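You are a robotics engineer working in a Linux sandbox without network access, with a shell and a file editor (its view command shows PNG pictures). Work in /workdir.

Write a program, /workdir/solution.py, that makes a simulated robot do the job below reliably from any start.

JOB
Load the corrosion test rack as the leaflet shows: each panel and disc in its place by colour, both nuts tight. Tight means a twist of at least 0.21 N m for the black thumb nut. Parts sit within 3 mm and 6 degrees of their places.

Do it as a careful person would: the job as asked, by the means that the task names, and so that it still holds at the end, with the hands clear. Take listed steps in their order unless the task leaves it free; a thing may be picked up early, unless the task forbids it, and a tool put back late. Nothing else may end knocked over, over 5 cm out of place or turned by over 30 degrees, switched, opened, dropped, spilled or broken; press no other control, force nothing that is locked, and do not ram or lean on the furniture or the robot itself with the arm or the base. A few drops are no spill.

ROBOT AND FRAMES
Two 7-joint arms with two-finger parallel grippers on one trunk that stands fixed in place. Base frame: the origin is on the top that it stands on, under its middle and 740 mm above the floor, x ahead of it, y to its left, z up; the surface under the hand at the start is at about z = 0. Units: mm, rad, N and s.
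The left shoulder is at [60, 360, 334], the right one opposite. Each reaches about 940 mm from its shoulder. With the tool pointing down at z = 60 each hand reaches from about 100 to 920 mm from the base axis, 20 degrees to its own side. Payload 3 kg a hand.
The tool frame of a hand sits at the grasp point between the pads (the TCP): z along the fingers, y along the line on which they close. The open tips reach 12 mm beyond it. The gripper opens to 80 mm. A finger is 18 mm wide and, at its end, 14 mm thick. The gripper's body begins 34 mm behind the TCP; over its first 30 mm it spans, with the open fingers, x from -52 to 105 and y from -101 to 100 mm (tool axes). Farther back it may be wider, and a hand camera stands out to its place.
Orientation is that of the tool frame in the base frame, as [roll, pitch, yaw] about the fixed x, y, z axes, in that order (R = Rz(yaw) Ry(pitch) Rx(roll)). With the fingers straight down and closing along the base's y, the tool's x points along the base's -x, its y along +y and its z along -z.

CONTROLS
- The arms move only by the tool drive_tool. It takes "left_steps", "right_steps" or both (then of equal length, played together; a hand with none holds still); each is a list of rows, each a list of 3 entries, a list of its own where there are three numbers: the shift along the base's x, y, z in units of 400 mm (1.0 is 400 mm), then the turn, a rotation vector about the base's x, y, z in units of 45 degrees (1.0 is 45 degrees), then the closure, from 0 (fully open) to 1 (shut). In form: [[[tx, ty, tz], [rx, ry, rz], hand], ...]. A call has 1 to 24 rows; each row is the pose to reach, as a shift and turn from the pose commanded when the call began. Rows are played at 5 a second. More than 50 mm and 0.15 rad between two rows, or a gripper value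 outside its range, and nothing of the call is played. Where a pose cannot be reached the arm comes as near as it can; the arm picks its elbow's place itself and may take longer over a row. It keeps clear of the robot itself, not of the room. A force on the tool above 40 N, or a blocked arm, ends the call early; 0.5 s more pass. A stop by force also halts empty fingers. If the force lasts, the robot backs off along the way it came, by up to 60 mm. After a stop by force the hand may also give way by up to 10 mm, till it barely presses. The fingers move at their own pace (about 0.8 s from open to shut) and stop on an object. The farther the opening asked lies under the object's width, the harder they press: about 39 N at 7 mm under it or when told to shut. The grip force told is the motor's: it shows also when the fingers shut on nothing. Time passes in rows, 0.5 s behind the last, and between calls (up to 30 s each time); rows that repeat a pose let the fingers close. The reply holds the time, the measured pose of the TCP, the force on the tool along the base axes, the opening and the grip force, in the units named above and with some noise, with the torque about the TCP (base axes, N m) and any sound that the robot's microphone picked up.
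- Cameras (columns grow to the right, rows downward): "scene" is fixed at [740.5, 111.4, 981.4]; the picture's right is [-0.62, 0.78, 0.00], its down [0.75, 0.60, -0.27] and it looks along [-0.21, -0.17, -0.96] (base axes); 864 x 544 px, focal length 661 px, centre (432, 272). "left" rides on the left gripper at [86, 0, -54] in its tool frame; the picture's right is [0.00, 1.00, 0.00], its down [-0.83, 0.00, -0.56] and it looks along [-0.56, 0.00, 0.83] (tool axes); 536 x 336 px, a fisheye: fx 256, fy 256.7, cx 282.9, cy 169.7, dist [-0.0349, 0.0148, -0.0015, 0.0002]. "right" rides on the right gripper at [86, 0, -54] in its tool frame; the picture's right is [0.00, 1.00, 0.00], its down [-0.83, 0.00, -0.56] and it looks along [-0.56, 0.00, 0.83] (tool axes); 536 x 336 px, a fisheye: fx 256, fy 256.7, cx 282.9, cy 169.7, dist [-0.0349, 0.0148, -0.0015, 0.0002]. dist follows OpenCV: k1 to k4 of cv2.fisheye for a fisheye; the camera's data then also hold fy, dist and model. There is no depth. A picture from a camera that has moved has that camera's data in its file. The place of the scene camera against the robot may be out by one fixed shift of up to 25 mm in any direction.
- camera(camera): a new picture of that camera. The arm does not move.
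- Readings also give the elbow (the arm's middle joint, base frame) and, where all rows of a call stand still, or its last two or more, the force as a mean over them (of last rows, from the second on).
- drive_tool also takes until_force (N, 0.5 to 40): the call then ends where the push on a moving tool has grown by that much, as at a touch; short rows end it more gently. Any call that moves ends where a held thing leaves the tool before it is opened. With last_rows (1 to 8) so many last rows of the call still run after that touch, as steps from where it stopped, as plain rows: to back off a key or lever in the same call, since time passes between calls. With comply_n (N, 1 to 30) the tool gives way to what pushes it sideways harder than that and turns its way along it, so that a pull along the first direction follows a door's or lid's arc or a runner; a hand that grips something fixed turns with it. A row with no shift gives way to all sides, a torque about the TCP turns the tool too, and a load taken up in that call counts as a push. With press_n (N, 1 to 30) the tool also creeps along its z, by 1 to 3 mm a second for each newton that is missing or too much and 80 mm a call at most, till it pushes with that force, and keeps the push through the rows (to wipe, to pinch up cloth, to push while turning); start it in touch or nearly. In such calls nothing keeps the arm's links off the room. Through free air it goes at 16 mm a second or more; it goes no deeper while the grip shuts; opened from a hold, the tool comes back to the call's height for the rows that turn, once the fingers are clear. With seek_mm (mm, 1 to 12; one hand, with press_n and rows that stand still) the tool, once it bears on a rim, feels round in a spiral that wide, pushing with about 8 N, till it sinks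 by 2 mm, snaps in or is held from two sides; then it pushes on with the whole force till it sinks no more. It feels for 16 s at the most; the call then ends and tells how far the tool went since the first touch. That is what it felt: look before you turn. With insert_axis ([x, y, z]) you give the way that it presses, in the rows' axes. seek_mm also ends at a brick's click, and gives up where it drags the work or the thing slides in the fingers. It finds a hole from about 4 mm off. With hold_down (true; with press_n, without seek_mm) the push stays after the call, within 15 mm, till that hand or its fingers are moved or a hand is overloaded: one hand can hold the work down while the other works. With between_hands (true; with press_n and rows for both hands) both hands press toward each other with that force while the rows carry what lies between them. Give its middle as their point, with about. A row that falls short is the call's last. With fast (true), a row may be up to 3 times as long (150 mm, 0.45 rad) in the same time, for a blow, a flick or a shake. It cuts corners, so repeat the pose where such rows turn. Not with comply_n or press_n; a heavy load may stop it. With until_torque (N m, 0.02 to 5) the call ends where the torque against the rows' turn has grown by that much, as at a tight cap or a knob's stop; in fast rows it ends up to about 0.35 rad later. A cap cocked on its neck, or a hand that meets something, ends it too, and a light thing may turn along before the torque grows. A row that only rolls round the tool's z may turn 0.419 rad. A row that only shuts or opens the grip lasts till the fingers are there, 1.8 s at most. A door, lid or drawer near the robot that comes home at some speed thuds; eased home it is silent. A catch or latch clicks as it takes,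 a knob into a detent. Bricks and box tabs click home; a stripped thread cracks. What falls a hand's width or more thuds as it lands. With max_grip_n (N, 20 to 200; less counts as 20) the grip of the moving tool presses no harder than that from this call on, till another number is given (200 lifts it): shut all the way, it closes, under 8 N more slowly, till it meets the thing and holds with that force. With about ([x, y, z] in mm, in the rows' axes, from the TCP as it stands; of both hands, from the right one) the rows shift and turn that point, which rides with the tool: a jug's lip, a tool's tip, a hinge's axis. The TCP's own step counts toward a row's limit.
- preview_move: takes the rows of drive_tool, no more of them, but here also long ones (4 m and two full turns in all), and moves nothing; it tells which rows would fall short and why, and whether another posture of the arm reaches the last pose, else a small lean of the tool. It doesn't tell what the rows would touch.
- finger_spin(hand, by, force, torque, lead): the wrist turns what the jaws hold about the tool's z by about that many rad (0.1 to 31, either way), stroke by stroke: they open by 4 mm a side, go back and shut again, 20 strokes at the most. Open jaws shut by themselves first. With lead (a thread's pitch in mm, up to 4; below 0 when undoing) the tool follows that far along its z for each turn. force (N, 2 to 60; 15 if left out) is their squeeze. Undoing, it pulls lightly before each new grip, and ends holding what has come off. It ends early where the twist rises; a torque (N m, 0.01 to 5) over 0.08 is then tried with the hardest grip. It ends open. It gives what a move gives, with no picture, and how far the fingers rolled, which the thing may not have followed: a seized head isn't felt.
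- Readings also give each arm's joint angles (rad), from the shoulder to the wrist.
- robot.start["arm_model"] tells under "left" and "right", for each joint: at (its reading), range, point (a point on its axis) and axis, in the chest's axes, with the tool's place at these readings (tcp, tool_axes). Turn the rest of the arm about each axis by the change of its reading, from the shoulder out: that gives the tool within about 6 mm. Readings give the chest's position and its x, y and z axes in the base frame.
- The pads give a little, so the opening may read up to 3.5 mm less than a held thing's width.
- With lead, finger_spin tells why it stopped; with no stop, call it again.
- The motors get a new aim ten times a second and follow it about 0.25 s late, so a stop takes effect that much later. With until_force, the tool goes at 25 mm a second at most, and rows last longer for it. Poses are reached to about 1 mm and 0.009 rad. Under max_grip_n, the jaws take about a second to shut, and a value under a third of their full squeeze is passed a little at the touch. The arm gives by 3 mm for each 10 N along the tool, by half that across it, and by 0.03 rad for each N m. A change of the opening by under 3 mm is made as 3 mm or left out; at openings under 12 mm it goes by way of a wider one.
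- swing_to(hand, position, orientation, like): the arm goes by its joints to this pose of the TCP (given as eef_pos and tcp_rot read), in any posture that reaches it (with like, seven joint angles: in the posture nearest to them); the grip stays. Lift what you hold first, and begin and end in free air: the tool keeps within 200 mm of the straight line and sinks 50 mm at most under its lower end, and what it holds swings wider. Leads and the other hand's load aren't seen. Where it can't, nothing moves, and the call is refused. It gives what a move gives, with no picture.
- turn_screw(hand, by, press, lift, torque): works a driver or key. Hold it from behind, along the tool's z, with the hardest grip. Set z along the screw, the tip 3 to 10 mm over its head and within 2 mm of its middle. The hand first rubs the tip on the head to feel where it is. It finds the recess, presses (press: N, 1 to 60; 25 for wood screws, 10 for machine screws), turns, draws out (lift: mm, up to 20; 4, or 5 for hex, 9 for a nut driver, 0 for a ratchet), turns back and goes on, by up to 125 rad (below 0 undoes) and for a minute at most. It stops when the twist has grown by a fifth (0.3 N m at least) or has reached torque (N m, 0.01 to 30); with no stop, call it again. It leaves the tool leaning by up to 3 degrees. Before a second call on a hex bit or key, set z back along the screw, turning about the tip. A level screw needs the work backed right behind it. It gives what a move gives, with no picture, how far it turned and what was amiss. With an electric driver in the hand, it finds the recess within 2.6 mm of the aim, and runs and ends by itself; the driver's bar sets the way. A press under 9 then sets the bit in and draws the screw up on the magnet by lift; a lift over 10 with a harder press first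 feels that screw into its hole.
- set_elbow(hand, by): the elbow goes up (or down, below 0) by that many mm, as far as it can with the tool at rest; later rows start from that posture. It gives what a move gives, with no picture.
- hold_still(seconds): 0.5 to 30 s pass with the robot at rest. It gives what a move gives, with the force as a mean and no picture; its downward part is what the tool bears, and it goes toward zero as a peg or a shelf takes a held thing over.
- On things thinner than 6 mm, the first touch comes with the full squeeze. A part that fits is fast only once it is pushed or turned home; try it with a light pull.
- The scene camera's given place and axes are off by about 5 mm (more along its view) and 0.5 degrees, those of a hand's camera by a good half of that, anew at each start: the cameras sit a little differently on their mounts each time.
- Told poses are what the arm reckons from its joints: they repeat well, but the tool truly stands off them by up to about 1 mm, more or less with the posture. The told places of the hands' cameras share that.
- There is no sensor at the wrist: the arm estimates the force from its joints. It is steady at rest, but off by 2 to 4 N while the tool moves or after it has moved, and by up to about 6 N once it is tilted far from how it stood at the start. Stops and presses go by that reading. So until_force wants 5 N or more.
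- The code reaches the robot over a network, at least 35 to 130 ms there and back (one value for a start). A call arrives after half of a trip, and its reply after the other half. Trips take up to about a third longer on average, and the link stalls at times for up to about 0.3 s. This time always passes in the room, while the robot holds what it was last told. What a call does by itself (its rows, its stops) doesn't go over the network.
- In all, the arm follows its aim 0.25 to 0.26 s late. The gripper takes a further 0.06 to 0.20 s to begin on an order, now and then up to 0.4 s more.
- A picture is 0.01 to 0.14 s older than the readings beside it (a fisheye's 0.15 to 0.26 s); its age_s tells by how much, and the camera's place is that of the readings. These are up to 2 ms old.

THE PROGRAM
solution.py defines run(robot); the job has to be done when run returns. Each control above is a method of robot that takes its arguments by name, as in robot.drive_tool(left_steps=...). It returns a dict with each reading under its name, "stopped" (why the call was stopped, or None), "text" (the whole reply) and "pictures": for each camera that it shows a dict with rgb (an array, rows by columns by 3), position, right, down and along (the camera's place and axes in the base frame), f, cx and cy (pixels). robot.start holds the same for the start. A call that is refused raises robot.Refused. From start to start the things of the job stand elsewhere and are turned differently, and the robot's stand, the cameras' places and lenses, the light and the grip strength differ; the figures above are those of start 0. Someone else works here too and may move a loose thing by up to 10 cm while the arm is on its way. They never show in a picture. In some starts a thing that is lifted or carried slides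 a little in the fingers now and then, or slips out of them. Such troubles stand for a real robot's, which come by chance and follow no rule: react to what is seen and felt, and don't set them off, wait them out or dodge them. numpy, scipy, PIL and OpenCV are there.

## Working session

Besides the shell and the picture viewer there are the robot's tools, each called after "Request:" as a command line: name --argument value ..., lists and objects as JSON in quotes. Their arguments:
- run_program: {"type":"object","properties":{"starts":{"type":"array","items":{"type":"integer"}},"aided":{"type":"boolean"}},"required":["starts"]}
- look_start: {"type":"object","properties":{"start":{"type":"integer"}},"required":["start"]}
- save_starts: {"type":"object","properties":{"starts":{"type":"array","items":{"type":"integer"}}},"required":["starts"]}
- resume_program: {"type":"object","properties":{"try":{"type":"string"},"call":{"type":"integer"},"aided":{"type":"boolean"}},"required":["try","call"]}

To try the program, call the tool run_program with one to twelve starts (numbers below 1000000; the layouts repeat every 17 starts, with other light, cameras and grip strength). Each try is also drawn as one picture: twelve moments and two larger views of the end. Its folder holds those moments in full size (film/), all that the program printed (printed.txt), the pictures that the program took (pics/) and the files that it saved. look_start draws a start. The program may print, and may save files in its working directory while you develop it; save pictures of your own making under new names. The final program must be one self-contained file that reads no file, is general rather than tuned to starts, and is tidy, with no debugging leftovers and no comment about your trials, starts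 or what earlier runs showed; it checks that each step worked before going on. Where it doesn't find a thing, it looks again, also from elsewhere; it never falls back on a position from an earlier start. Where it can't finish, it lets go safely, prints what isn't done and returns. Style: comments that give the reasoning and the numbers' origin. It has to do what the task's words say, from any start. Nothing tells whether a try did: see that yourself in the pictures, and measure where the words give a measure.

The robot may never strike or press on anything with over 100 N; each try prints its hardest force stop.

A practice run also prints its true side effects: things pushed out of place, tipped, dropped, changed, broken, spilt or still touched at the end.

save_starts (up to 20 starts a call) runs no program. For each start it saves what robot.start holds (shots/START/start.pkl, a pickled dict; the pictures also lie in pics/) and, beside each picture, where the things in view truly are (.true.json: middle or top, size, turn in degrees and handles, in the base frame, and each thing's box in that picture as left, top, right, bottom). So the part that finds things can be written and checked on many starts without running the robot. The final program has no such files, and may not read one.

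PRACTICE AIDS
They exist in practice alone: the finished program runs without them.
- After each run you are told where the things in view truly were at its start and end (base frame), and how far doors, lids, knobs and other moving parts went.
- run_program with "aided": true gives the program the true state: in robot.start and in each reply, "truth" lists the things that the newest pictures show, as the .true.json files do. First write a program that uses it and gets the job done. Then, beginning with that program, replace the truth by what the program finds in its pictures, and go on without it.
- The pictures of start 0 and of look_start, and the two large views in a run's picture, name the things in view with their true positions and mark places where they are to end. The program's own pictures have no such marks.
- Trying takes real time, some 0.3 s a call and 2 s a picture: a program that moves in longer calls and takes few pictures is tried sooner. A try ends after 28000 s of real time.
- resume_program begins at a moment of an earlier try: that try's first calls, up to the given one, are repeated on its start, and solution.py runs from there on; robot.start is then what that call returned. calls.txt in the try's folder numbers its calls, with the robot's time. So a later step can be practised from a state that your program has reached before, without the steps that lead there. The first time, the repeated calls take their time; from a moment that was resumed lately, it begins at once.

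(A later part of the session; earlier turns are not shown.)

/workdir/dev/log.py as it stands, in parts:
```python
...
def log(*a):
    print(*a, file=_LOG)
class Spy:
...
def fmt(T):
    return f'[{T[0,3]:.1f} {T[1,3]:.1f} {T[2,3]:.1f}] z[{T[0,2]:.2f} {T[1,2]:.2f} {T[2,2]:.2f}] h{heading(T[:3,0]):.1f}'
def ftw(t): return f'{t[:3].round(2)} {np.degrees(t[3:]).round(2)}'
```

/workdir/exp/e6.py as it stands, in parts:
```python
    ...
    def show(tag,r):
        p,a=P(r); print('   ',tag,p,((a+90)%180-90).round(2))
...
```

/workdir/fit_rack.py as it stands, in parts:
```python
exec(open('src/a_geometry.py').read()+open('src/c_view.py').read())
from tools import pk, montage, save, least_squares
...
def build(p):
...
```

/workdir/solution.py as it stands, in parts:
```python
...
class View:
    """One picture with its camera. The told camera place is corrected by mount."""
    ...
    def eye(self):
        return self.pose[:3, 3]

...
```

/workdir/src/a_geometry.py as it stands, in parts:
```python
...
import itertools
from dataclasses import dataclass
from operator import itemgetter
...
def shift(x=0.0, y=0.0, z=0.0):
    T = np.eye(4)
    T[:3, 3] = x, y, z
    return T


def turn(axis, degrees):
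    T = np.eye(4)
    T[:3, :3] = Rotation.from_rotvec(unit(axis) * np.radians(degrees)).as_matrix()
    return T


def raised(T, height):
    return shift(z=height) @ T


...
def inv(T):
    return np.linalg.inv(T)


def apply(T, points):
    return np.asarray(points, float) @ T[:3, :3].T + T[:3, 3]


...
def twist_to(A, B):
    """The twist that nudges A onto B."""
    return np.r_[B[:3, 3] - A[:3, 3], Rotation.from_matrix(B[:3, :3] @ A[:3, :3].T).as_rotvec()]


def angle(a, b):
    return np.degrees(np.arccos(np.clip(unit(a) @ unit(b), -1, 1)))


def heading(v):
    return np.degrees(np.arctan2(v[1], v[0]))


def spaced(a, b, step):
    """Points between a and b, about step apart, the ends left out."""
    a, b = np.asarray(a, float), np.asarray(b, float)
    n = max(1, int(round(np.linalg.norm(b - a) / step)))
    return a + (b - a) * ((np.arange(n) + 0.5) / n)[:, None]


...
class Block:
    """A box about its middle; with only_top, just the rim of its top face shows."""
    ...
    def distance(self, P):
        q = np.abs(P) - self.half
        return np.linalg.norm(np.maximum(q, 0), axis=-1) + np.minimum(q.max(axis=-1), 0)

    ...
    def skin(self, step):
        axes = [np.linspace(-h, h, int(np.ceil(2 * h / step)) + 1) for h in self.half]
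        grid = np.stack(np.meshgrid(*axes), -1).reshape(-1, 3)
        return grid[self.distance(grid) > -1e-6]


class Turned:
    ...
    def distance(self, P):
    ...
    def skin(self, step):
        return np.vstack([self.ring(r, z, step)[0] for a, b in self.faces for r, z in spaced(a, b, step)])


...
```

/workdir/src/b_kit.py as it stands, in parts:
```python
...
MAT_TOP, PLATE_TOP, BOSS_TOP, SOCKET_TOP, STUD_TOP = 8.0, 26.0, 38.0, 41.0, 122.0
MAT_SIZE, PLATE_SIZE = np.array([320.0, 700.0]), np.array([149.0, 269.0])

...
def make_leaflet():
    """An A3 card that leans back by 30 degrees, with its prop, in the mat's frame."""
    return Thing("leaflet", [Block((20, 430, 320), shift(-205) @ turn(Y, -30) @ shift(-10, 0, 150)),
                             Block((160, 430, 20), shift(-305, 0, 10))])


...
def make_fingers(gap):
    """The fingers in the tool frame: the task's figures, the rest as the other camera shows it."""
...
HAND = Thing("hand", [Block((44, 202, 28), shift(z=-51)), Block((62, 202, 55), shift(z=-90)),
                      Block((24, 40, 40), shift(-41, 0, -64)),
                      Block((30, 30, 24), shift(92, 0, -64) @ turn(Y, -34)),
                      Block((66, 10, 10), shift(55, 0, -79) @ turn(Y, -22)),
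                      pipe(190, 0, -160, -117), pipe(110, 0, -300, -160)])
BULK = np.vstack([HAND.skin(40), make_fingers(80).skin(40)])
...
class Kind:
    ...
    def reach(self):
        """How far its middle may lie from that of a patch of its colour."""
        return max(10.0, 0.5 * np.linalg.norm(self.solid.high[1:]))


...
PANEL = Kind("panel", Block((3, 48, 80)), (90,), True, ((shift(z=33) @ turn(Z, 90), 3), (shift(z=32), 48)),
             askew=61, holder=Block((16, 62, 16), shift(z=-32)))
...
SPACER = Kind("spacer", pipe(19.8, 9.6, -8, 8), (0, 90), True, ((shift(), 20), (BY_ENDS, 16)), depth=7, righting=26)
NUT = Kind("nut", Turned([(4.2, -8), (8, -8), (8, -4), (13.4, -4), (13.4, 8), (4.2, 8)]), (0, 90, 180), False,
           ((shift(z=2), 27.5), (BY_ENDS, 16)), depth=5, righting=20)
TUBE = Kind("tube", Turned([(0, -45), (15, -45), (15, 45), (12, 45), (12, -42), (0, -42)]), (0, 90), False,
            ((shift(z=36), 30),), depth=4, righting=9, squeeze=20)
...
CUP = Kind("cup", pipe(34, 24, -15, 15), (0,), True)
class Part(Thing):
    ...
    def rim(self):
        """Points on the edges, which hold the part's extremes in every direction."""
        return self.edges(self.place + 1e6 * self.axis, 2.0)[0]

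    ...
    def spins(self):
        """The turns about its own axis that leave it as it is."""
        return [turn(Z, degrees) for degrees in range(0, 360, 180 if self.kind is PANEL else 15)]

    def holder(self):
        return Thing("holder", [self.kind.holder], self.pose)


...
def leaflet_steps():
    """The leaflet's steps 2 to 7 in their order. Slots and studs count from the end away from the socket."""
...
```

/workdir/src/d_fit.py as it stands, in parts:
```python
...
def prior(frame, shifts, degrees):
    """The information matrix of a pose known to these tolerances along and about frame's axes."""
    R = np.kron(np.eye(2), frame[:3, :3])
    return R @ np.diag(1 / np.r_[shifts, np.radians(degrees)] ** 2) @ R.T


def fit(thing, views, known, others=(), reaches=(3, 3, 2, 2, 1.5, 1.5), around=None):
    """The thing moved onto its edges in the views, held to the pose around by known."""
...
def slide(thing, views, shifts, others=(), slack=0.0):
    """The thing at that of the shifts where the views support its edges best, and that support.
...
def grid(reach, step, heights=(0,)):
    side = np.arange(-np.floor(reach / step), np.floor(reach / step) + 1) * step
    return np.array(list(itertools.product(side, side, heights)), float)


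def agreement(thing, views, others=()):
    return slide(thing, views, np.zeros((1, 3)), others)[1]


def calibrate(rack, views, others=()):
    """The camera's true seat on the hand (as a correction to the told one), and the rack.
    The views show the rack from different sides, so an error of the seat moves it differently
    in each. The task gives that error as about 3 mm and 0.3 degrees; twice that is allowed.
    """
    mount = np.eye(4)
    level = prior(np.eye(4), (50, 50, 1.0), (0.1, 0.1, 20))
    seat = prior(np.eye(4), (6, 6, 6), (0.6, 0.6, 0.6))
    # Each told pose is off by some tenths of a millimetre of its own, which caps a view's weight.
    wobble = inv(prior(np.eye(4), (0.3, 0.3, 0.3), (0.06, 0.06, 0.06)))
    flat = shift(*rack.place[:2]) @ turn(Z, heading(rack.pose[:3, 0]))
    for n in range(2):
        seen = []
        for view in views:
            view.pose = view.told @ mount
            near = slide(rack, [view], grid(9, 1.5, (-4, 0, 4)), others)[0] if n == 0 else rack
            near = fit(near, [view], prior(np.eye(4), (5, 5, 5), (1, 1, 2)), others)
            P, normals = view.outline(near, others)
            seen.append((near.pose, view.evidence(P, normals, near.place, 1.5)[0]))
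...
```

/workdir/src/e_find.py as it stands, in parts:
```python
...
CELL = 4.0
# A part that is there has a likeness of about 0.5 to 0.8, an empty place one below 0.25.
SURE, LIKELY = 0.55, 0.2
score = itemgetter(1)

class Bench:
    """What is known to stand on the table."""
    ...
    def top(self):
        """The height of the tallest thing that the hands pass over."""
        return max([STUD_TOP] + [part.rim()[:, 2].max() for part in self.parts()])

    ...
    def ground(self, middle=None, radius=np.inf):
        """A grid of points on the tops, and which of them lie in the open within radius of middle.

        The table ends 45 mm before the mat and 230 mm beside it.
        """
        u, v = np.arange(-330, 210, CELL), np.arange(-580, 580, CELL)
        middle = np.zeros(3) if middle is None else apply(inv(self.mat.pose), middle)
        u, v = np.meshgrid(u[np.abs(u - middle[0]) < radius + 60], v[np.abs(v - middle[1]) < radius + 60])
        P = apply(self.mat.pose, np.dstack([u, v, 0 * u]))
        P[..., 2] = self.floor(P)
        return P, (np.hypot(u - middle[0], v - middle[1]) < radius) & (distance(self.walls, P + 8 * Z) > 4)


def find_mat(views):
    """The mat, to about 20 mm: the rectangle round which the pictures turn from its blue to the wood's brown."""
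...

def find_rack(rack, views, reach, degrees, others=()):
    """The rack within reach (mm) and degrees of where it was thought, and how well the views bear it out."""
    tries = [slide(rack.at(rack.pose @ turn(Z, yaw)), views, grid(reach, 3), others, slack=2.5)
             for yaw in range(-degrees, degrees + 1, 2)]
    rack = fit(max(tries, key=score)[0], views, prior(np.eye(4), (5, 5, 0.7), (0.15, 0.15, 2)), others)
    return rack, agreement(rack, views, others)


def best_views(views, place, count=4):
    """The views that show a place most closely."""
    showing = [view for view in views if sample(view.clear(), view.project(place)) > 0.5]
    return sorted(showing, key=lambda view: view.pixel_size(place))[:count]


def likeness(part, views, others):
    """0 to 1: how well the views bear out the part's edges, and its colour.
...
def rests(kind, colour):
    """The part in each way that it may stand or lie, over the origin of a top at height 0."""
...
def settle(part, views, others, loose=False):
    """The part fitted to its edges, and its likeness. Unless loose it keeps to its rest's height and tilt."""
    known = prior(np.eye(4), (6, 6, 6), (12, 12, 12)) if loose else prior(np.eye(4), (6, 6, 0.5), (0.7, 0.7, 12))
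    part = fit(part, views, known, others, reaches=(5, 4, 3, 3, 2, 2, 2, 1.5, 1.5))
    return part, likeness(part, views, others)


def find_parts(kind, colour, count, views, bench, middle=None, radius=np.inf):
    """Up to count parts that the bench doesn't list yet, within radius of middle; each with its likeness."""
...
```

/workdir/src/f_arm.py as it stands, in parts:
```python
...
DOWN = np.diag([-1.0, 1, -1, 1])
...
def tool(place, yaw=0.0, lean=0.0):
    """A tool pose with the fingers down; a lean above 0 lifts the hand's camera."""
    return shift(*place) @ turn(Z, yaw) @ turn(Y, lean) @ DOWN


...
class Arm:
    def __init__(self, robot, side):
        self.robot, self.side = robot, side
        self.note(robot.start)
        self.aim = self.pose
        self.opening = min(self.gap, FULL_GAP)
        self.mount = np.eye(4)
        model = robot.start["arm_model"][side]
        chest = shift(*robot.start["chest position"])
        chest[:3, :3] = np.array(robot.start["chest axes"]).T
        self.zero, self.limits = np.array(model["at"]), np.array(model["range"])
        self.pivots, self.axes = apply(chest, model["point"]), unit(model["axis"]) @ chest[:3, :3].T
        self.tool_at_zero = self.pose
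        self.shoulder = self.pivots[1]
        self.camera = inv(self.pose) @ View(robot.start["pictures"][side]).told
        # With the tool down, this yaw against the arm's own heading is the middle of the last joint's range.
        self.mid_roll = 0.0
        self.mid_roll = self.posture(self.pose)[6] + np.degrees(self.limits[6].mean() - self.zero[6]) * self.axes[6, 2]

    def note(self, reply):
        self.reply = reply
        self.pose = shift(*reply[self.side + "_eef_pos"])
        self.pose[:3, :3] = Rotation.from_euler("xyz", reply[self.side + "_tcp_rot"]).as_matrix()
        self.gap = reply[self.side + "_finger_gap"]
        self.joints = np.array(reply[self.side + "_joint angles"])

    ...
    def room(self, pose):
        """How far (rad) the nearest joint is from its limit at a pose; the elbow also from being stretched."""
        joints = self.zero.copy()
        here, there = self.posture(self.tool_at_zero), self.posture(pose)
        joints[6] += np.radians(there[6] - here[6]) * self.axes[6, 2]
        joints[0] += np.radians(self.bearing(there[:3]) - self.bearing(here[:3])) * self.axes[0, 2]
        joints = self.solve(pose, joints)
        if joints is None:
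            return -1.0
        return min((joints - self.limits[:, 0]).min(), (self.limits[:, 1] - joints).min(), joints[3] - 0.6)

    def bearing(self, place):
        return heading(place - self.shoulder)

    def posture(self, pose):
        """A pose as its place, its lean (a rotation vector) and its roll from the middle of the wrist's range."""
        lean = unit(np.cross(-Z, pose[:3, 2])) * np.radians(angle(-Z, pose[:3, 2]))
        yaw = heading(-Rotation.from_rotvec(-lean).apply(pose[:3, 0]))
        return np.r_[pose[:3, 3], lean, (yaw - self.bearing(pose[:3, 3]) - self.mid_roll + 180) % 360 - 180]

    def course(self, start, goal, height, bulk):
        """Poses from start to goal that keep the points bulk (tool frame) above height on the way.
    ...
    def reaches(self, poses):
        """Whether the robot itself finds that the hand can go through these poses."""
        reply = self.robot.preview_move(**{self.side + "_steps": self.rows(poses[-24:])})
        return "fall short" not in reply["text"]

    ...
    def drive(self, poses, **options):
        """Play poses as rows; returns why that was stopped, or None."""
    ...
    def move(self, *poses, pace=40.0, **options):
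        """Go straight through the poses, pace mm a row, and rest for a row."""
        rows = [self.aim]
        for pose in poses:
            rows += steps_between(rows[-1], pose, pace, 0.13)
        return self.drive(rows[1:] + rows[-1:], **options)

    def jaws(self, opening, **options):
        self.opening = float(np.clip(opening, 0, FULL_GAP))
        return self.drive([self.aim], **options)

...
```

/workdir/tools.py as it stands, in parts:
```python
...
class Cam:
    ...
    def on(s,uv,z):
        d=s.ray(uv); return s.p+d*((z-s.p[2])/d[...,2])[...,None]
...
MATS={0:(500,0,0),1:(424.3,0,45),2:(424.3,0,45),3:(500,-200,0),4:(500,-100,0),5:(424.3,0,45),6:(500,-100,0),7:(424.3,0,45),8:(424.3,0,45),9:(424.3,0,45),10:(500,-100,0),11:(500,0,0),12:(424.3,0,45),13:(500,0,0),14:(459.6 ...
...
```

```bash
cd /workdir && python3 - <<'E'
p='src/b_kit.py'; s=open(p).read()
s=s.replace("np.array([320.0, 700.0])","np.array([320.0, 718.0])")
s=s.replace("""[Block((20, 430, 320), shift(-205) @ turn(Y, -30) @ shift(-10, 0, 150)),
                             Block((160, 430, 20), shift(-305, 0, 10))]""","""[Block((20, 446, 320), shift(-210) @ turn(Y, -30) @ shift(-10, 0, 150)),
                             Block((160, 446, 20), shift(-310, 0, 10))]""")
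open(p,'w').write(s)
p='src/e_find.py'; s=open(p).read()
s=s.replace("The table ends 45 mm before the mat and 230 mm beside it.","The table ends 43 mm before the mat and 240 mm beside it.")
s=s.replace("np.arange(-330, 210, CELL), np.arange(-580, 580, CELL)","np.arange(-330, 206, CELL), np.arange(-600, 600, CELL)")
a=s.index("def find_rack"); b=s.index("def best_views")
s=s[:a]+'''def find_flat(thing, views, reach, degrees, others=()):
    """The mat or the rack within reach (mm) and degrees of where it was thought, and how well the views bear it out."""
    tries = [slide(thing.at(thing.pose @ turn(Z, yaw)), views, grid(reach, 3), others, slack=2.5)
             for yaw in np.arange(-degrees, degrees + 1, 1.5)]
    thing = fit(max(tries, key=score)[0], views, prior(np.eye(4), (5, 5, 0.7), (0.15, 0.15, 2)), others)
    return thing.at(levelled(thing.pose)), agreement(thing, views, others)


'''+s[b:]
open(p,'w').write(s)
p='src/a_geometry.py'; s=open(p).read()
s=s.replace('''def spaced(''','''def levelled(T):
    """The pose flat on the table that comes nearest to T."""
    return shift(*T[:2, 3]) @ turn(Z, heading(T[:3, 0]))


def spaced(''')
open(p,'w').write(s)
p='src/d_fit.py'; s=open(p).read()
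s=s.replace("flat = shift(*rack.place[:2]) @ turn(Z, heading(rack.pose[:3, 0]))","flat = levelled(rack.pose)")
open(p,'w').write(s)
p='src/f_arm.py'; s=open(p).read()
s=s.replace('''        self.mount = np.eye(4)
''','''        self.mount = np.eye(4)
        self.held = None    # the part between the fingers, in the tool's frame
''')
s=s.replace('''        joints = self.zero.copy()
        here''','''        # With the wrist nearer to the shoulder than this, the folded arm meets itself.
        if np.linalg.norm(apply(pose, (0, 0, -210)) - self.shoulder) < 250:
            return -1.0
        joints = self.zero.copy()
        here''')
open(p,'w').write(s)
p='tools.py'; s=open(p).read()
s+='''def matpose(g,s):
    x,y,a=MATS[s%17]; return g['shift'](x,y)@g['turn'](g['Z'],a)@g['shift'](4.7,9)
'''
open(p,'w').write(s)
E
cat > src/g_plan.py <<'E'


# ---------------------------------------------------------------- choosing grasps
# Each function here lists tool poses, the best first. What costs time to check is left to Space.

@dataclass(eq=False)
class Grasp:
    part: Part              # turned so that its frame's top is the end that is gripped
    pose: np.ndarray        # the tool's
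    width: float
    opening: float = 0.0    # of the jaws on the way in

    @property
    def held(self):
        return self.part.at(inv(self.pose) @ self.part.pose)


def lean_of(pose):
    return angle(pose[:3, 2], -Z)


def strain(arm, pose):
    """How awkward a pose is for an arm: a lean of 20 degrees counts like a roll of 90 from the middle."""
    return lean_of(pose) / 20 + (arm.posture(pose)[6] / 90) ** 2


def by_cost(options):
    return [option for option, _ in sorted(options, key=score)]


def grasps(arm, part):
    """The ways to pinch a part from above; the hand meets the table beyond a lean of about 50 degrees."""
    kind, options = part.kind, []
    flips = [np.eye(4), turn(X, 180)] if kind.reversible else [np.eye(4)]
    askews = np.arange(-90, 91, 7.5) if kind.reversible else np.arange(-180, 180, 7.5)
    hands = [turn(Y, askew) @ DOWN @ shift(z=-kind.depth) for askew in askews]
    for (n, (grip, width)), flip, spin in itertools.product(enumerate(kind.grips), flips, part.spins()):
        turned = part.at(part.pose @ flip @ spin)
        for askew, hand in zip(askews, hands):
            pose = turned.pose @ grip @ hand
            slope = abs(pose[2, 1])
            if pose[2, 2] < -np.cos(np.radians(53)) and slope < 0.2 + np.sin(np.radians(part.tilt % 90)) * (part.tilt < 60):
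                options.append((Grasp(turned, pose, width), strain(arm, pose) + abs(askew) / 12 + 15 * slope + 4 * n))
    return by_cost(options)


def placings(arm, held, pose, towards):
    """The tool poses that bring a held part to pose, best those in which the camera looks towards a point."""
    options = []
    for spin in held.spins():
        at = pose @ spin @ inv(held.pose)
        if lean_of(at) < 66:
            options.append((at, strain(arm, at) + angle(-at[:3, 0] * [1, 1, 0], (towards - at[:3, 3]) * [1, 1, 0]) / 90))
    return by_cost(options)


def settings(arm, held, spot, steepest):
    """The tool poses that set a held part down over spot, each with the part as it then comes to rest.

    Only rests count that are tilted by less than steepest, the more upright the better.
    """
    kind, options = held.kind, []
    for lean in np.arange(-60, 61, 5):
        part = held.at(tool((0, 0, 0), 0, lean) @ held.pose)
        low = part.rim()[:, 2].min()
        for rest in rests(kind, held.colour):
            off = abs(part.tilt - rest.tilt)
            if rest.held_up or rest.tilt >= steepest or off > max(4, kind.righting * (rest.tilt != 70)):
                continue
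            for yaw in range(0, 360, 15):
                over = shift(*spot) @ turn(Z, yaw)
                pose = over @ shift(*-part.place[:2], -low) @ tool((0, 0, 0), 0, lean)
                lying = rest.at(over @ turn(Z, heading(part.axis)) @ rest.pose)
                options.append(((pose, lying), strain(arm, pose) + off / 8 + rest.tilt / 10))
    return by_cost(options)


class Space:
    """What a hand has to keep clear of: the large things as they are, the small ones as points on their skins."""

    def __init__(self, bench, but=None):
        self.large = [bench.table, bench.mat, *bench.walls]
        self.points = np.vstack([thing.skin(4) for thing in [bench.rack, *bench.holders, *bench.parts()]
                                 if thing is not but])
        self.body = HAND.skin(40)

    def fingers_clear(self, pose, opening, margin):
        """The fingers may come as near as 0.7 mm to a top, since that is felt and does no harm."""
        fingers = make_fingers(opening).at(pose)
        return distance(self.large, fingers.skin(10)).min() > 0.7 and fingers.distance(self.points, 8).min() > margin

    def body_clear(self, pose, margin):
        return (distance(self.large, apply(pose, self.body)).min() > margin
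                and HAND.at(pose).distance(self.points, margin + 1).min() > margin)

    def admit(self, grasp, margin):
        """The grasp with the widest opening that fits, up to 3 mm shallower if need be; or None."""
        if self.body_clear(grasp.pose, 3 + 2 * margin):
            for back, play in itertools.product((0, 1.5, 3), (14, 8)):
                pose = grasp.pose @ shift(z=-back)
                if self.fingers_clear(pose, grasp.width + play, margin):
                    return Grasp(grasp.part, pose, grasp.width, grasp.width + play)
        return None

    def lowest(self, pose, axis, seat, opening):
        """How far up the axis from pose the hand has to stop on its way to a seat; None if that is too early."""
        for height in np.arange(0, seat.way - seat.least + 0.1, 2.0):
            at = shift(*(height * axis)) @ pose
            if self.body_clear(at, 4) and self.fingers_clear(at, opening, 0.5):
                return height
        return None


def free_spots(bench, near, but=None):
    """Places on the mat with the most room round them, the nearer the better."""
    P = apply(bench.mat.pose, list(itertools.product(range(-100, 121, 20), range(-320, 321, 20), [MAT_TOP])))
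    things = [thing for thing in [bench.rack, *bench.holders, *bench.parts(), *bench.walls] if thing is not but]
    room = distance(things, P + 12 * Z, within=90)
    spots = []
    for spot in P[np.argsort(np.linalg.norm(P - near, axis=1) / 10 - room + 1e3 * (room < 35))]:
        if all(np.linalg.norm(spot - other) > 60 for other in spots):
            spots.append(spot)
    return spots[:4]
E
cat > src/h_job.py <<'E'


# ---------------------------------------------------------------- the job

# Out to the side and above the leaflet, where a hand is in the way of neither the other one nor its view.
PARKS = {"right": tool((380, -520, 330)), "left": tool((400, 480, 330))}
# The force reading is off by up to 4 N in motion, and the loose rack slides from about 30 N on.
TOUCH, PUSH = 9, 8
# The jaws read about this much under a held part's width, and open this much beyond it to let go.
PAD_GIVE, RELEASE = 0.7, 8
# Well over the 0.21 N m asked for, since the torque is an estimate.
NUT_TORQUE = 0.3


class Mishap(Exception):
    """A step went wrong in a way that a new attempt may mend."""


class Hopeless(Exception):
    """The job can't be finished."""


class Job:
    def __init__(self, robot):
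        self.robot = robot
        self.arms = [Arm(robot, side) for side in PARKS]
        mat = find_mat([View(picture) for picture in robot.start["pictures"].values()])
        self.bench = Bench(mat, [arm.shoulder for arm in self.arms])
        self.todo = list(leaflet_steps())
        self.parked = set()

    # ---- getting about

    def route(self, arm, goal):
        """Poses that take a hand to goal over all that stands on the table, or None."""
        for other in self.arms:
            if other is not arm:
                self.park(other)
        bulk = BULK if arm.held is None else np.vstack([BULK, arm.held.rim()])
        for height in (self.bench.top() + 15, 290):
            path = arm.course(arm.aim, goal, height, bulk)
            if all(distance(self.bench.walls, apply(pose, bulk)).min() > 8 for pose in path[1:-1]):
                return path if arm.reaches(path) else None
        return None

    def follow(self, arm, *poses, **options):
        self.parked.discard(arm)
        stopped = arm.move(*poses, **options)
        self.check_grip(arm)
        if stopped:
            raise Mishap(f"the {arm.side} hand was stopped on its way")

    def park(self, arm):
        if arm not in self.parked:
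            arm.move(*arm.course(arm.aim, PARKS[arm.side], 290, BULK))
            self.parked.add(arm)

    def arms_for(self, place):
        """The arms, first the one that has the place nearer to the middle of its reach."""
        return sorted(self.arms, key=lambda arm: abs(np.linalg.norm((place - arm.shoulder)[:2]) - 420))

    # ---- looking

    def look(self, arm):
        view = arm.look()
        view.blockers += self.bench.walls
        return view

    def view_of(self, arm, target, span, yaw, lean):
        """A picture of target from span mm away, with the tool about at that yaw and lean; None out of reach."""
        space = Space(self.bench)
        changes = sorted(itertools.product(range(-180, 180, 15), (0, -10, -20, -35, 12)),
                         key=lambda change: abs(change[0]) / 30 + abs(change[1]) / 10)
        for more_yaw, more_lean in changes:
            pose = tool((0, 0, 0), yaw + more_yaw, lean + more_lean)
            camera = pose @ arm.camera
            pose = shift(*(target - camera[:3, 3] - span * camera[:3, 2])) @ pose
            pose = raised(pose, max(0, self.bench.top() + 15 - apply(pose, BULK)[:, 2].min()))
            path = arm.room(pose) > 0.15 and space.body_clear(pose, 25) and self.route(arm, pose)
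            if path:
                self.follow(arm, *path)
                return self.look(arm)
        return None

    def views_round(self, target, span, yaws=None):
        """Pictures of target from several sides, by the better arm that can take them."""
        for arm in self.arms_for(target):
            around = yaws or [arm.bearing(target) + arm.mid_roll + roll for roll in (-55, 55)]
            views = [view for view in (self.view_of(arm, target, span, yaw, 0) for yaw in around) if view]
            if len(views) > 1:
                return views
        return []

    def sweep(self, arm, yaw, lean):
        """Pictures of the arm's half of the table, from its end to the middle."""
        side = np.sign(arm.shoulder[1])
        views = [self.view_of(arm, apply(self.bench.mat.pose, (20, side * v, 0)), 380,
                              heading(self.bench.mat.pose[:3, 0]) + yaw, lean) for v in (430, 250, 70)]
        return [view for view in views if view]

    def survey(self):
        """Look over the table, calibrate both hand cameras on the rack, and list the parts."""
        bench, views = self.bench, []
        for arm in self.arms:
            # The panels on the left would be edge-on from straight above, so that half is seen aslant.
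            seen = self.sweep(arm, *((0, 24) if arm.side == "right" else (180, 12)))
            if not views:
                self.locate_rack(seen[-1:], 130)
            side = np.sign(arm.shoulder[1])
            middle = arm.bearing(bench.rack.place) + arm.mid_roll
            close = [self.view_of(arm, bench.rack.place + 40 * Z, 200, middle + side * roll, lean)
                     for roll, lean in ((70, 20), (-20, -10), (-110, 10))]
            close = [view for view in close if view]
            arm.mount, rack = calibrate(bench.rack, close)
            if agreement(rack, close) < RACK_SURE:
                raise Hopeless("the rack isn't where it seemed to be")
            bench.rack = rack.at(levelled(rack.pose))
            for view in seen:
                view.pose = view.told @ arm.mount
            views += seen + close
        bench.mat = find_flat(bench.mat, views, 36, 3)[0]
        for yaw, lean in ((180, 0), (90, 10), None):
            break
        self.take_stock(views)
        for yaw in (90, -90):
            if self.missing():
                views += [view for arm in self.arms for view in self.sweep(arm, yaw, 10)]
                self.take_stock(views)

    def locate_rack(self, views, reach):
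        """Find the rack anew, in more pictures if these don't show it."""
        bench = self.bench
        rack, seen = find_flat(bench.rack, views, reach, 9, bench.loose)
        if seen < RACK_SURE:
            views = self.views_round(bench.rack.place, 330)
            rack, seen = find_flat(bench.rack, views, 150, 45, bench.loose)
        if seen < RACK_SURE:
            raise Hopeless("the rack isn't found")
        bench.rack = rack

    def missing(self):
        """How many parts of each kind and colour are still needed but not listed."""
        needed = Counter((seat.part.kind, seat.part.colour) for seat in self.todo)
        return needed - Counter((part.kind, part.colour) for part in self.bench.loose)

    def take_stock(self, views, middle=None, radius=np.inf):
        """List the missing parts that the views show. Coloured ones first, which no other can be taken for."""
        bench, missing = self.bench, self.missing()
        for kind, colour in sorted(missing, key=lambda key: (key[1] in ("white", "collector"), -key[0].half)):
            if kind is SPACER and middle is None:
                bench.holders += [cup for cup, like in find_parts(CUP, "collector", 1, views, bench) if like > SURE]
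            count = missing[kind, colour]
            for part, like in find_parts(kind, colour, count + (middle is not None), views, bench, middle, radius):
                if not count:
                    break
                # A panel in its stand has few edges that show from above, and nothing else looks like it.
                plain = part.tilt < 5 and like > (LIKELY if kind is PANEL and colour != "white" else SURE)
                part = part if plain and middle is None else self.inspect(part)
                if part:
                    count -= 1
                    bench.loose.append(part)
                    if part.held_up:
                        bench.holders.append(part.holder())

    def inspect(self, part):
        """The part as close pictures from two sides show it, whatever it leans on; None if they don't."""
        along = heading(part.axis)
        views = self.views_round(part.place, 170, [along + 25, along + 155] if part.kind is TUBE and part.tilt > 45 else None)
        others = self.bench.things()
        part = slide(part, views, grid(8, 1.5), others, slack=1)[0]
        rested, like = settle(part, views, others)
        leaning, better = settle(rested, views, others, loose=True)
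        part, like = (leaning, better) if better > like + 0.05 else (rested, like)
        return part if like > SEEN else None

    def search(self, place, radius):
        """Look for the missing parts round a place."""
        place = np.r_[place[:2], MAT_TOP]
        self.take_stock(self.views_round(place, 200 + radius), place, radius)

    # ---- picking up

    def choose(self, seat):
        """A loose part for the seat: one that stands upright if there is any."""
        for yaw in (None, 0, 120, -120):
            if yaw is not None:
                self.take_stock([view for arm in self.arms for view in self.sweep(arm, yaw, 15)])
            parts = [part for part in self.bench.loose if (part.kind, part.colour) == (seat.part.kind, seat.part.colour)]
            if parts:
                return min(parts, key=lambda part: part.tilt > 20)
        raise Hopeless(f"no {seat.part.name} is to be found")

    def plans(self, part, seat):
        """(arm, grasp, steepest): first the grasps in which the part can go straight to its seat.

        Then those from which it can be set down more upright, and at last those that just get
        it out of a tight place; steepest is the tilt which it is then to stay under.
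        """
        bench, space = self.bench, Space(self.bench, part)
        arms = self.arms_for(part.place)
        options = {arm: grasps(arm, part) for arm in arms}
        spots = free_spots(bench, part.place, part)
        for steepest, margin, arm in itertools.product((None, part.tilt - 10, part.tilt + 25), (4, 1.5), arms):
            dead_ends = set()
            for grasp in options[arm]:
                held = grasp.held
                way_on = tuple(np.round(held.axis, 1)), grasp.width
                if way_on in dead_ends or steepest is None and angle(held.axis, -Z) > part.kind.askew:
                    continue
                grasp = space.admit(grasp, margin)
                if not grasp or min(arm.room(grasp.pose), arm.room(raised(grasp.pose, 130))) < 0.1:
                    continue
                onward = (self.seatings(arm, grasp.held, grasp.width, seat, space) if steepest is None
                          else self.set_downs(arm, grasp.held, grasp.width, spots, steepest, space))
                if next(onward, None):
                    yield arm, grasp, steepest
                else:
                    dead_ends.add(way_on)

    def seatings(self, arm, held, width, seat, space):
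        """The tool poses with the held part in its seat, each with how far above it the hand has to stop."""
        goal = self.bench.rack.pose @ seat.part.pose
        for pose in placings(arm, held, goal, self.bench.rack.place):
            height = space.lowest(pose, goal[:3, 2], seat, width + RELEASE)
            if height is not None and min(arm.room(pose), arm.room(raised(pose, seat.way + 30))) > 0.1:
                yield pose, height

    def set_downs(self, arm, held, width, spots, steepest, space):
        for spot in spots:
            for pose, rest in settings(arm, held, spot, steepest):
                if (space.body_clear(pose, 6) and space.fingers_clear(raised(pose, 0.5), width + RELEASE, 3)
                        and rest.distance(space.points).min() > 8 and min(arm.room(pose), arm.room(raised(pose, 130))) > 0.1):
                    yield pose, rest

    def pick(self, part, seat):
        """Take a part; returns the arm, and the tilt under which the part has to be set down first, if at all."""
        bench = self.bench
        for arm, grasp, steepest in itertools.islice(self.plans(part, seat), 60):
            path = self.route(arm, raised(grasp.pose, 45))
            if path and arm.reaches(path + [grasp.pose]):
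                break
        else:
            raise Hopeless(f"the {part.name} lies where no hand can take it")
        arm.opening = grasp.opening
        self.follow(arm, *path)

        # The last look: it tells the place to half a millimetre, and whether the part is still there.
        view, others = self.look(arm), bench.things(part)
        seen, like = settle(slide(grasp.part, [view], grid(7, 1), others)[0], [view], others)
        bench.loose.remove(part)
        if like < SEEN:
            self.search(part.place, 130)
            raise Mishap(f"the {part.name} was no longer where it had been")
        pose = seen.pose @ inv(grasp.held.pose)
        stopped = arm.move(raised(pose, 22), pace=25) or arm.move(pose, pace=6, until_force=TOUCH)
        if stopped and np.linalg.norm(arm.pose[:3, 3] - pose[:3, 3]) > 2.5:
            arm.move(raised(arm.aim, 45))
            self.search(part.place, 60)
            raise Mishap(f"the fingers met something above the {part.name}")
        arm.jaws(0, max_grip_n=part.kind.squeeze)
        if abs(arm.gap + PAD_GIVE - grasp.width) > 2:
            arm.jaws(grasp.opening)
            arm.move(raised(arm.aim, 45))
            self.search(part.place, 130)
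            raise Mishap(f"the jaws didn't shut on the {part.name}")
        # The jaws draw the part to their middle.
        held = inv(arm.pose) @ seen.pose
        arm.held, arm.width = seen.at(shift(y=-(grasp_centre(held, seen.kind))[1]) @ held), arm.gap
        self.follow(arm, raised(arm.aim, 30), pace=12)
        return arm, steepest

    def check_grip(self, arm):
        """If the part has slipped out, find it again."""
        if arm.held is not None and arm.gap < arm.width - 1.8:
            name, arm.held = arm.held.name, None
            arm.jaws(30)
            self.search(arm.pose[:3, 3], 220)
            raise Mishap(f"the {name} slipped out of the fingers")

    def set_down(self, arm, steepest):
        """Put the held part on a free spot of the mat."""
        space = Space(self.bench)
        spots = free_spots(self.bench, arm.pose[:3, 3])
        for pose, rest in itertools.islice(self.set_downs(arm, arm.held, arm.width, spots, steepest, space), 40):
            path = self.route(arm, raised(pose, 20))
            if path and arm.reaches(path + [pose]):
                break
        else:
            raise Hopeless(f"there is no place to put the {arm.held.name} down")
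        self.follow(arm, *path)
        arm.move(raised(pose, -2), pace=4, until_force=6)
        self.check_grip(arm)
        self.let_go(arm, Z)
        self.bench.loose.insert(0, rest)

    def let_go(self, arm, axis, by=50):
        arm.held = None
        arm.jaws(arm.width + RELEASE)
        arm.drive([arm.aim] * 2)
        arm.move(shift(*(by * axis)) @ arm.aim, pace=15)

    # ---- fitting

    def sight(self, arm):
        """One picture for how the part lies in the fingers and where the rack is; returns the rack as seen."""
        bench, view = self.bench, self.look(arm)
        held = arm.held.at(arm.pose @ arm.held.pose)
        # Between flat pads it can slide along them and turn about the line on which they close.
        slips = [x * arm.pose[:3, 0] + z * arm.pose[:3, 2] for x in range(-6, 7) for z in range(-6, 10)]
        tries = [slide(held.at(arm.pose @ turn(Y, degrees) @ arm.held.pose), [view], np.array(slips))
                 for degrees in range(-24, 25, 4)]
        tries = [fit(start, [view], prior(arm.pose, (2, 0.5, 2), (1, 4, 1))) for start in (held, max(tries, key=score)[0])]
        stayed, slid = (agreement(part, [view]) for part in tries)
        held = tries[int(slid > stayed + 0.05)]
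        arm.held = held.at(inv(arm.pose) @ held.pose)

        others = [held, *bench.parts()]
        known = prior(np.eye(4), (5, 5, 0.7), (0.15, 0.15, 2))
        rack = fit(slide(bench.rack, [view], grid(4, 1), others)[0], [view], known, others)
        if agreement(rack, [view], others) < RACK_SURE:
            return None
        bench.rack = rack.at(levelled(rack.pose))
        return rack

    def insert(self, arm, seat):
        """Bring the held part over its seat, lower it in, and leave the hand there."""
        bench = self.bench
        for attempt in range(4):
            space = Space(bench)
            axis = (bench.rack.pose @ seat.part.pose)[:3, 2]
            for pose, height in self.seatings(arm, arm.held, arm.width, seat, space):
                over = shift(*((seat.way + 10) * axis)) @ pose
                near = np.linalg.norm(twist_to(arm.aim, over) * [1, 1, 1, 60, 60, 60]) < 25
                path = [over] if near else self.route(arm, over)
                if path and arm.reaches(path + [shift(*(height * axis)) @ pose]):
                    break
            else:
                raise Mishap(f"the hand can't bring the {seat.name}")
            self.follow(arm, *path)
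            rack = self.sight(arm)
            if rack is None:
                self.locate_rack([], 0)
                continue
            goal = rack.pose @ seat.part.pose
            axis = goal[:3, 2]
            pose = min((goal @ turn(Z, degrees) @ inv(arm.held.pose) for degrees in range(0, 360, 180 if seat.part.kind is PANEL else 1)),
                       key=lambda option: np.linalg.norm(twist_to(arm.aim, option)[3:]))
            height = space.lowest(pose, axis, seat, arm.width + RELEASE)
            if height is None:
                continue

            def sunk():
                return seat.way - (arm.pose[:3, 3] - pose[:3, 3]) @ axis

            def along(mm):
                return shift(*(mm * axis)) @ pose

            self.follow(arm, along(seat.way + 3), pace=10)
            end = along(height or -1.5)
            arm.move(end, pace=5, until_force=TOUCH)
            self.check_grip(arm)
            if sunk() < seat.least:
                arm.drive([arm.aim] * 3, press_n=PUSH, seek_mm=3.5, insert_axis=(-axis).tolist())
                self.check_grip(arm)
            if sunk() >= seat.least:
                return axis
            self.follow(arm, shift(*((sunk() + 10) * axis)) @ arm.aim, pace=10)
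        raise Mishap(f"the {seat.name} won't go in")

    def tighten(self, arm, seat):
        """Run the nut down its stud until it is tight."""
        for _ in range(8):
            reply = self.robot.finger_spin(hand=arm.side, by=31, lead=1.5, force=15, torque=NUT_TORQUE)
            arm.note(reply)
            arm.aim = arm.pose
            print(reply["text"].split("\n")[0][:300], reply["stopped"])
            if reply["stopped"]:
                break

    def seated(self, arm, seat):
        """Whether the hand's camera shows the part in its seat."""
        bench, view = self.bench, self.look(arm)
        part = seat.part.at(bench.rack.pose @ seat.part.pose)
        others = bench.things()
        seen = fit(slide(part, [view], grid(2, 1), others)[0], [view], prior(np.eye(4), (1, 1, 1.5), (2, 2, 2)), others)
        return likeness(seen, [view], others) > SEEN

    def fill(self, seat):
        for _ in range(8):
            try:
                arm, steepest = self.pick(self.choose(seat), seat)
                if steepest is not None:
                    self.set_down(arm, steepest)
                    continue
                axis = self.insert(arm, seat)
                if seat.part.kind is NUT:
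                    self.tighten(arm, seat)
                self.let_go(arm, axis, 45)
                self.seated(arm, seat)
                return
            except Mishap as mishap:
                print(f"Trying again: {mishap}.")
                for arm in self.arms:
                    if arm.held is not None:
                        self.set_down(arm, 181)
        raise Hopeless(f"the {seat.name} failed time and again")

    def run(self):
        self.survey()
        while self.todo:
            self.fill(self.todo[0])
            self.bench.fitted.append(self.todo.pop(0).part)


def grasp_centre(held, kind):
    return apply(held @ kind.grips[0][0], (0, 0, 0))


def run(robot):
    job = Job(robot)
    try:
        job.run()
    except (Hopeless, Mishap, robot.Refused) as trouble:
        print(f"Stopped: {trouble}. Not done: {', '.join(seat.name for seat in job.todo)}.")
    for arm in job.arms:
        job.park(arm)
E
python3 - <<'E'
p='/workdir/src/e_find.py'; s=open(p).read()
s=s.replace("SURE, LIKELY = 0.55, 0.2\n","SURE, SEEN, LIKELY = 0.55, 0.35, 0.2\nRACK_SURE = 0.4\n")
open(p,'w').write(s)
p='/workdir/src/a_geometry.py'; s=open(p).read()
s=s.replace("from dataclasses","from collections import Counter\nfrom dataclasses")
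open(p,'w').write(s)
p='/workdir/src/h_job.py'; s=open(p).read()
s=s.replace("""        for yaw, lean in ((180, 0), (90, 10), None):
            break
""","")
open(p,'w').write(s)
E
cat > dev/hooks.py <<'E'


import traceback
def _wrap(owner, name, after):
    f = getattr(owner, name) if not isinstance(owner, dict) else owner[name]
    def g(*a, **k):
        t = time.process_time()
        try: r = f(*a, **k)
        except (Mishap, Hopeless) as e:
            log(f'>> {name} raised {e}'); raise
        try: after(r, time.process_time() - t, *a, **k)
        except Exception: log(traceback.format_exc())
        return r
    if isinstance(owner, dict): owner[name] = g
    else: setattr(owner, name, g)
def _p(p): return None if p is None else f'{p.name} {fmt(p.pose)}' + (' H' if getattr(p, 'held_up', 0) else '')
_G = globals(); _last = {}
def _keep(key):
    def f(r, *a, **k): _last.setdefault(key, []).append(r); del _last[key][:-4]
    return f
_wrap(_G, 'likeness', _keep('like')); _wrap(_G, 'agreement', _keep('agree'))
_L = lambda k, n: ' '.join(f'{x:.2f}' for x in _last.get(k, [])[-n:])
_wrap(_G, 'find_parts', lambda r, t, kind, colour, *a, **k: log(f'>> find {colour} {kind.name} {t:.0f}s', '; '.join(f'{l:.2f} {p.place.round().astype(int).tolist()} t{p.tilt:.0f}' + 'H' * p.held_up for p, l in r)))
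_wrap(_G, 'find_flat', lambda r, t, *a, **k: log(f'>> flat {t:.0f}s', _p(r[0]), round(r[1], 2)))
_wrap(_G, 'calibrate', lambda r, t, *a, **k: log('>> mount', ftw(twist_to(np.eye(4), r[0])), _p(r[1])))
_wrap(Job, 'inspect', lambda r, t, job, part: log('>> inspect', _p(part), '->', _p(r), _L('like', 2)))
_wrap(Job, 'pick', lambda r, t, job, part, seat: log(f'>> PICKED {t:.0f}s', _p(part), r[0].side, 'stage', r[1], 'like', _L('like', 1), 'held', fmt(r[0].held.pose)))
_wrap(Job, 'sight', lambda r, t, job, arm: log('>> sight', fmt(arm.held.pose), 'agree', _L('agree', 3), _p(r)))
_wrap(Job, 'seated', lambda r, t, job, arm, seat: log('>> SEATED', seat.name, r, _L('like', 1)))
_wrap(Job, 'set_down', lambda r, t, job, arm, s: log('>> SET DOWN', _p(job.bench.loose[0])))
_look = Job.look
def _look2(job, arm):
    v = _look(job, arm); b = job.bench
    pickle.dump(dict(mount=arm.mount, tool=arm.pose, gap=arm.gap, mat=b.mat.pose, rack=b.rack.pose, held=None if arm.held is None else (arm.held.kind.name, arm.held.colour, arm.held.pose),
                     loose=[(p.kind.name, p.colour, p.pose, p.held_up) for p in b.loose], fitted=[(p.kind.name, p.colour, p.pose) for p in b.fitted]), open(f's{job.robot.n:03d}.pkl', 'wb'))
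    return v
Job.look = _look2
_print = print
def print(*a):
    log('>> PRINT', *a); _print(*a)
_run = run
def run(robot):
    try: _run(Spy(robot))
    except Exception:
        log(traceback.format_exc()); _print(traceback.format_exc()[-700:])
E
./build.sh dev/log.py dev/hooks.py && wc -l solution.py
```

```text
1613 solution.py
```

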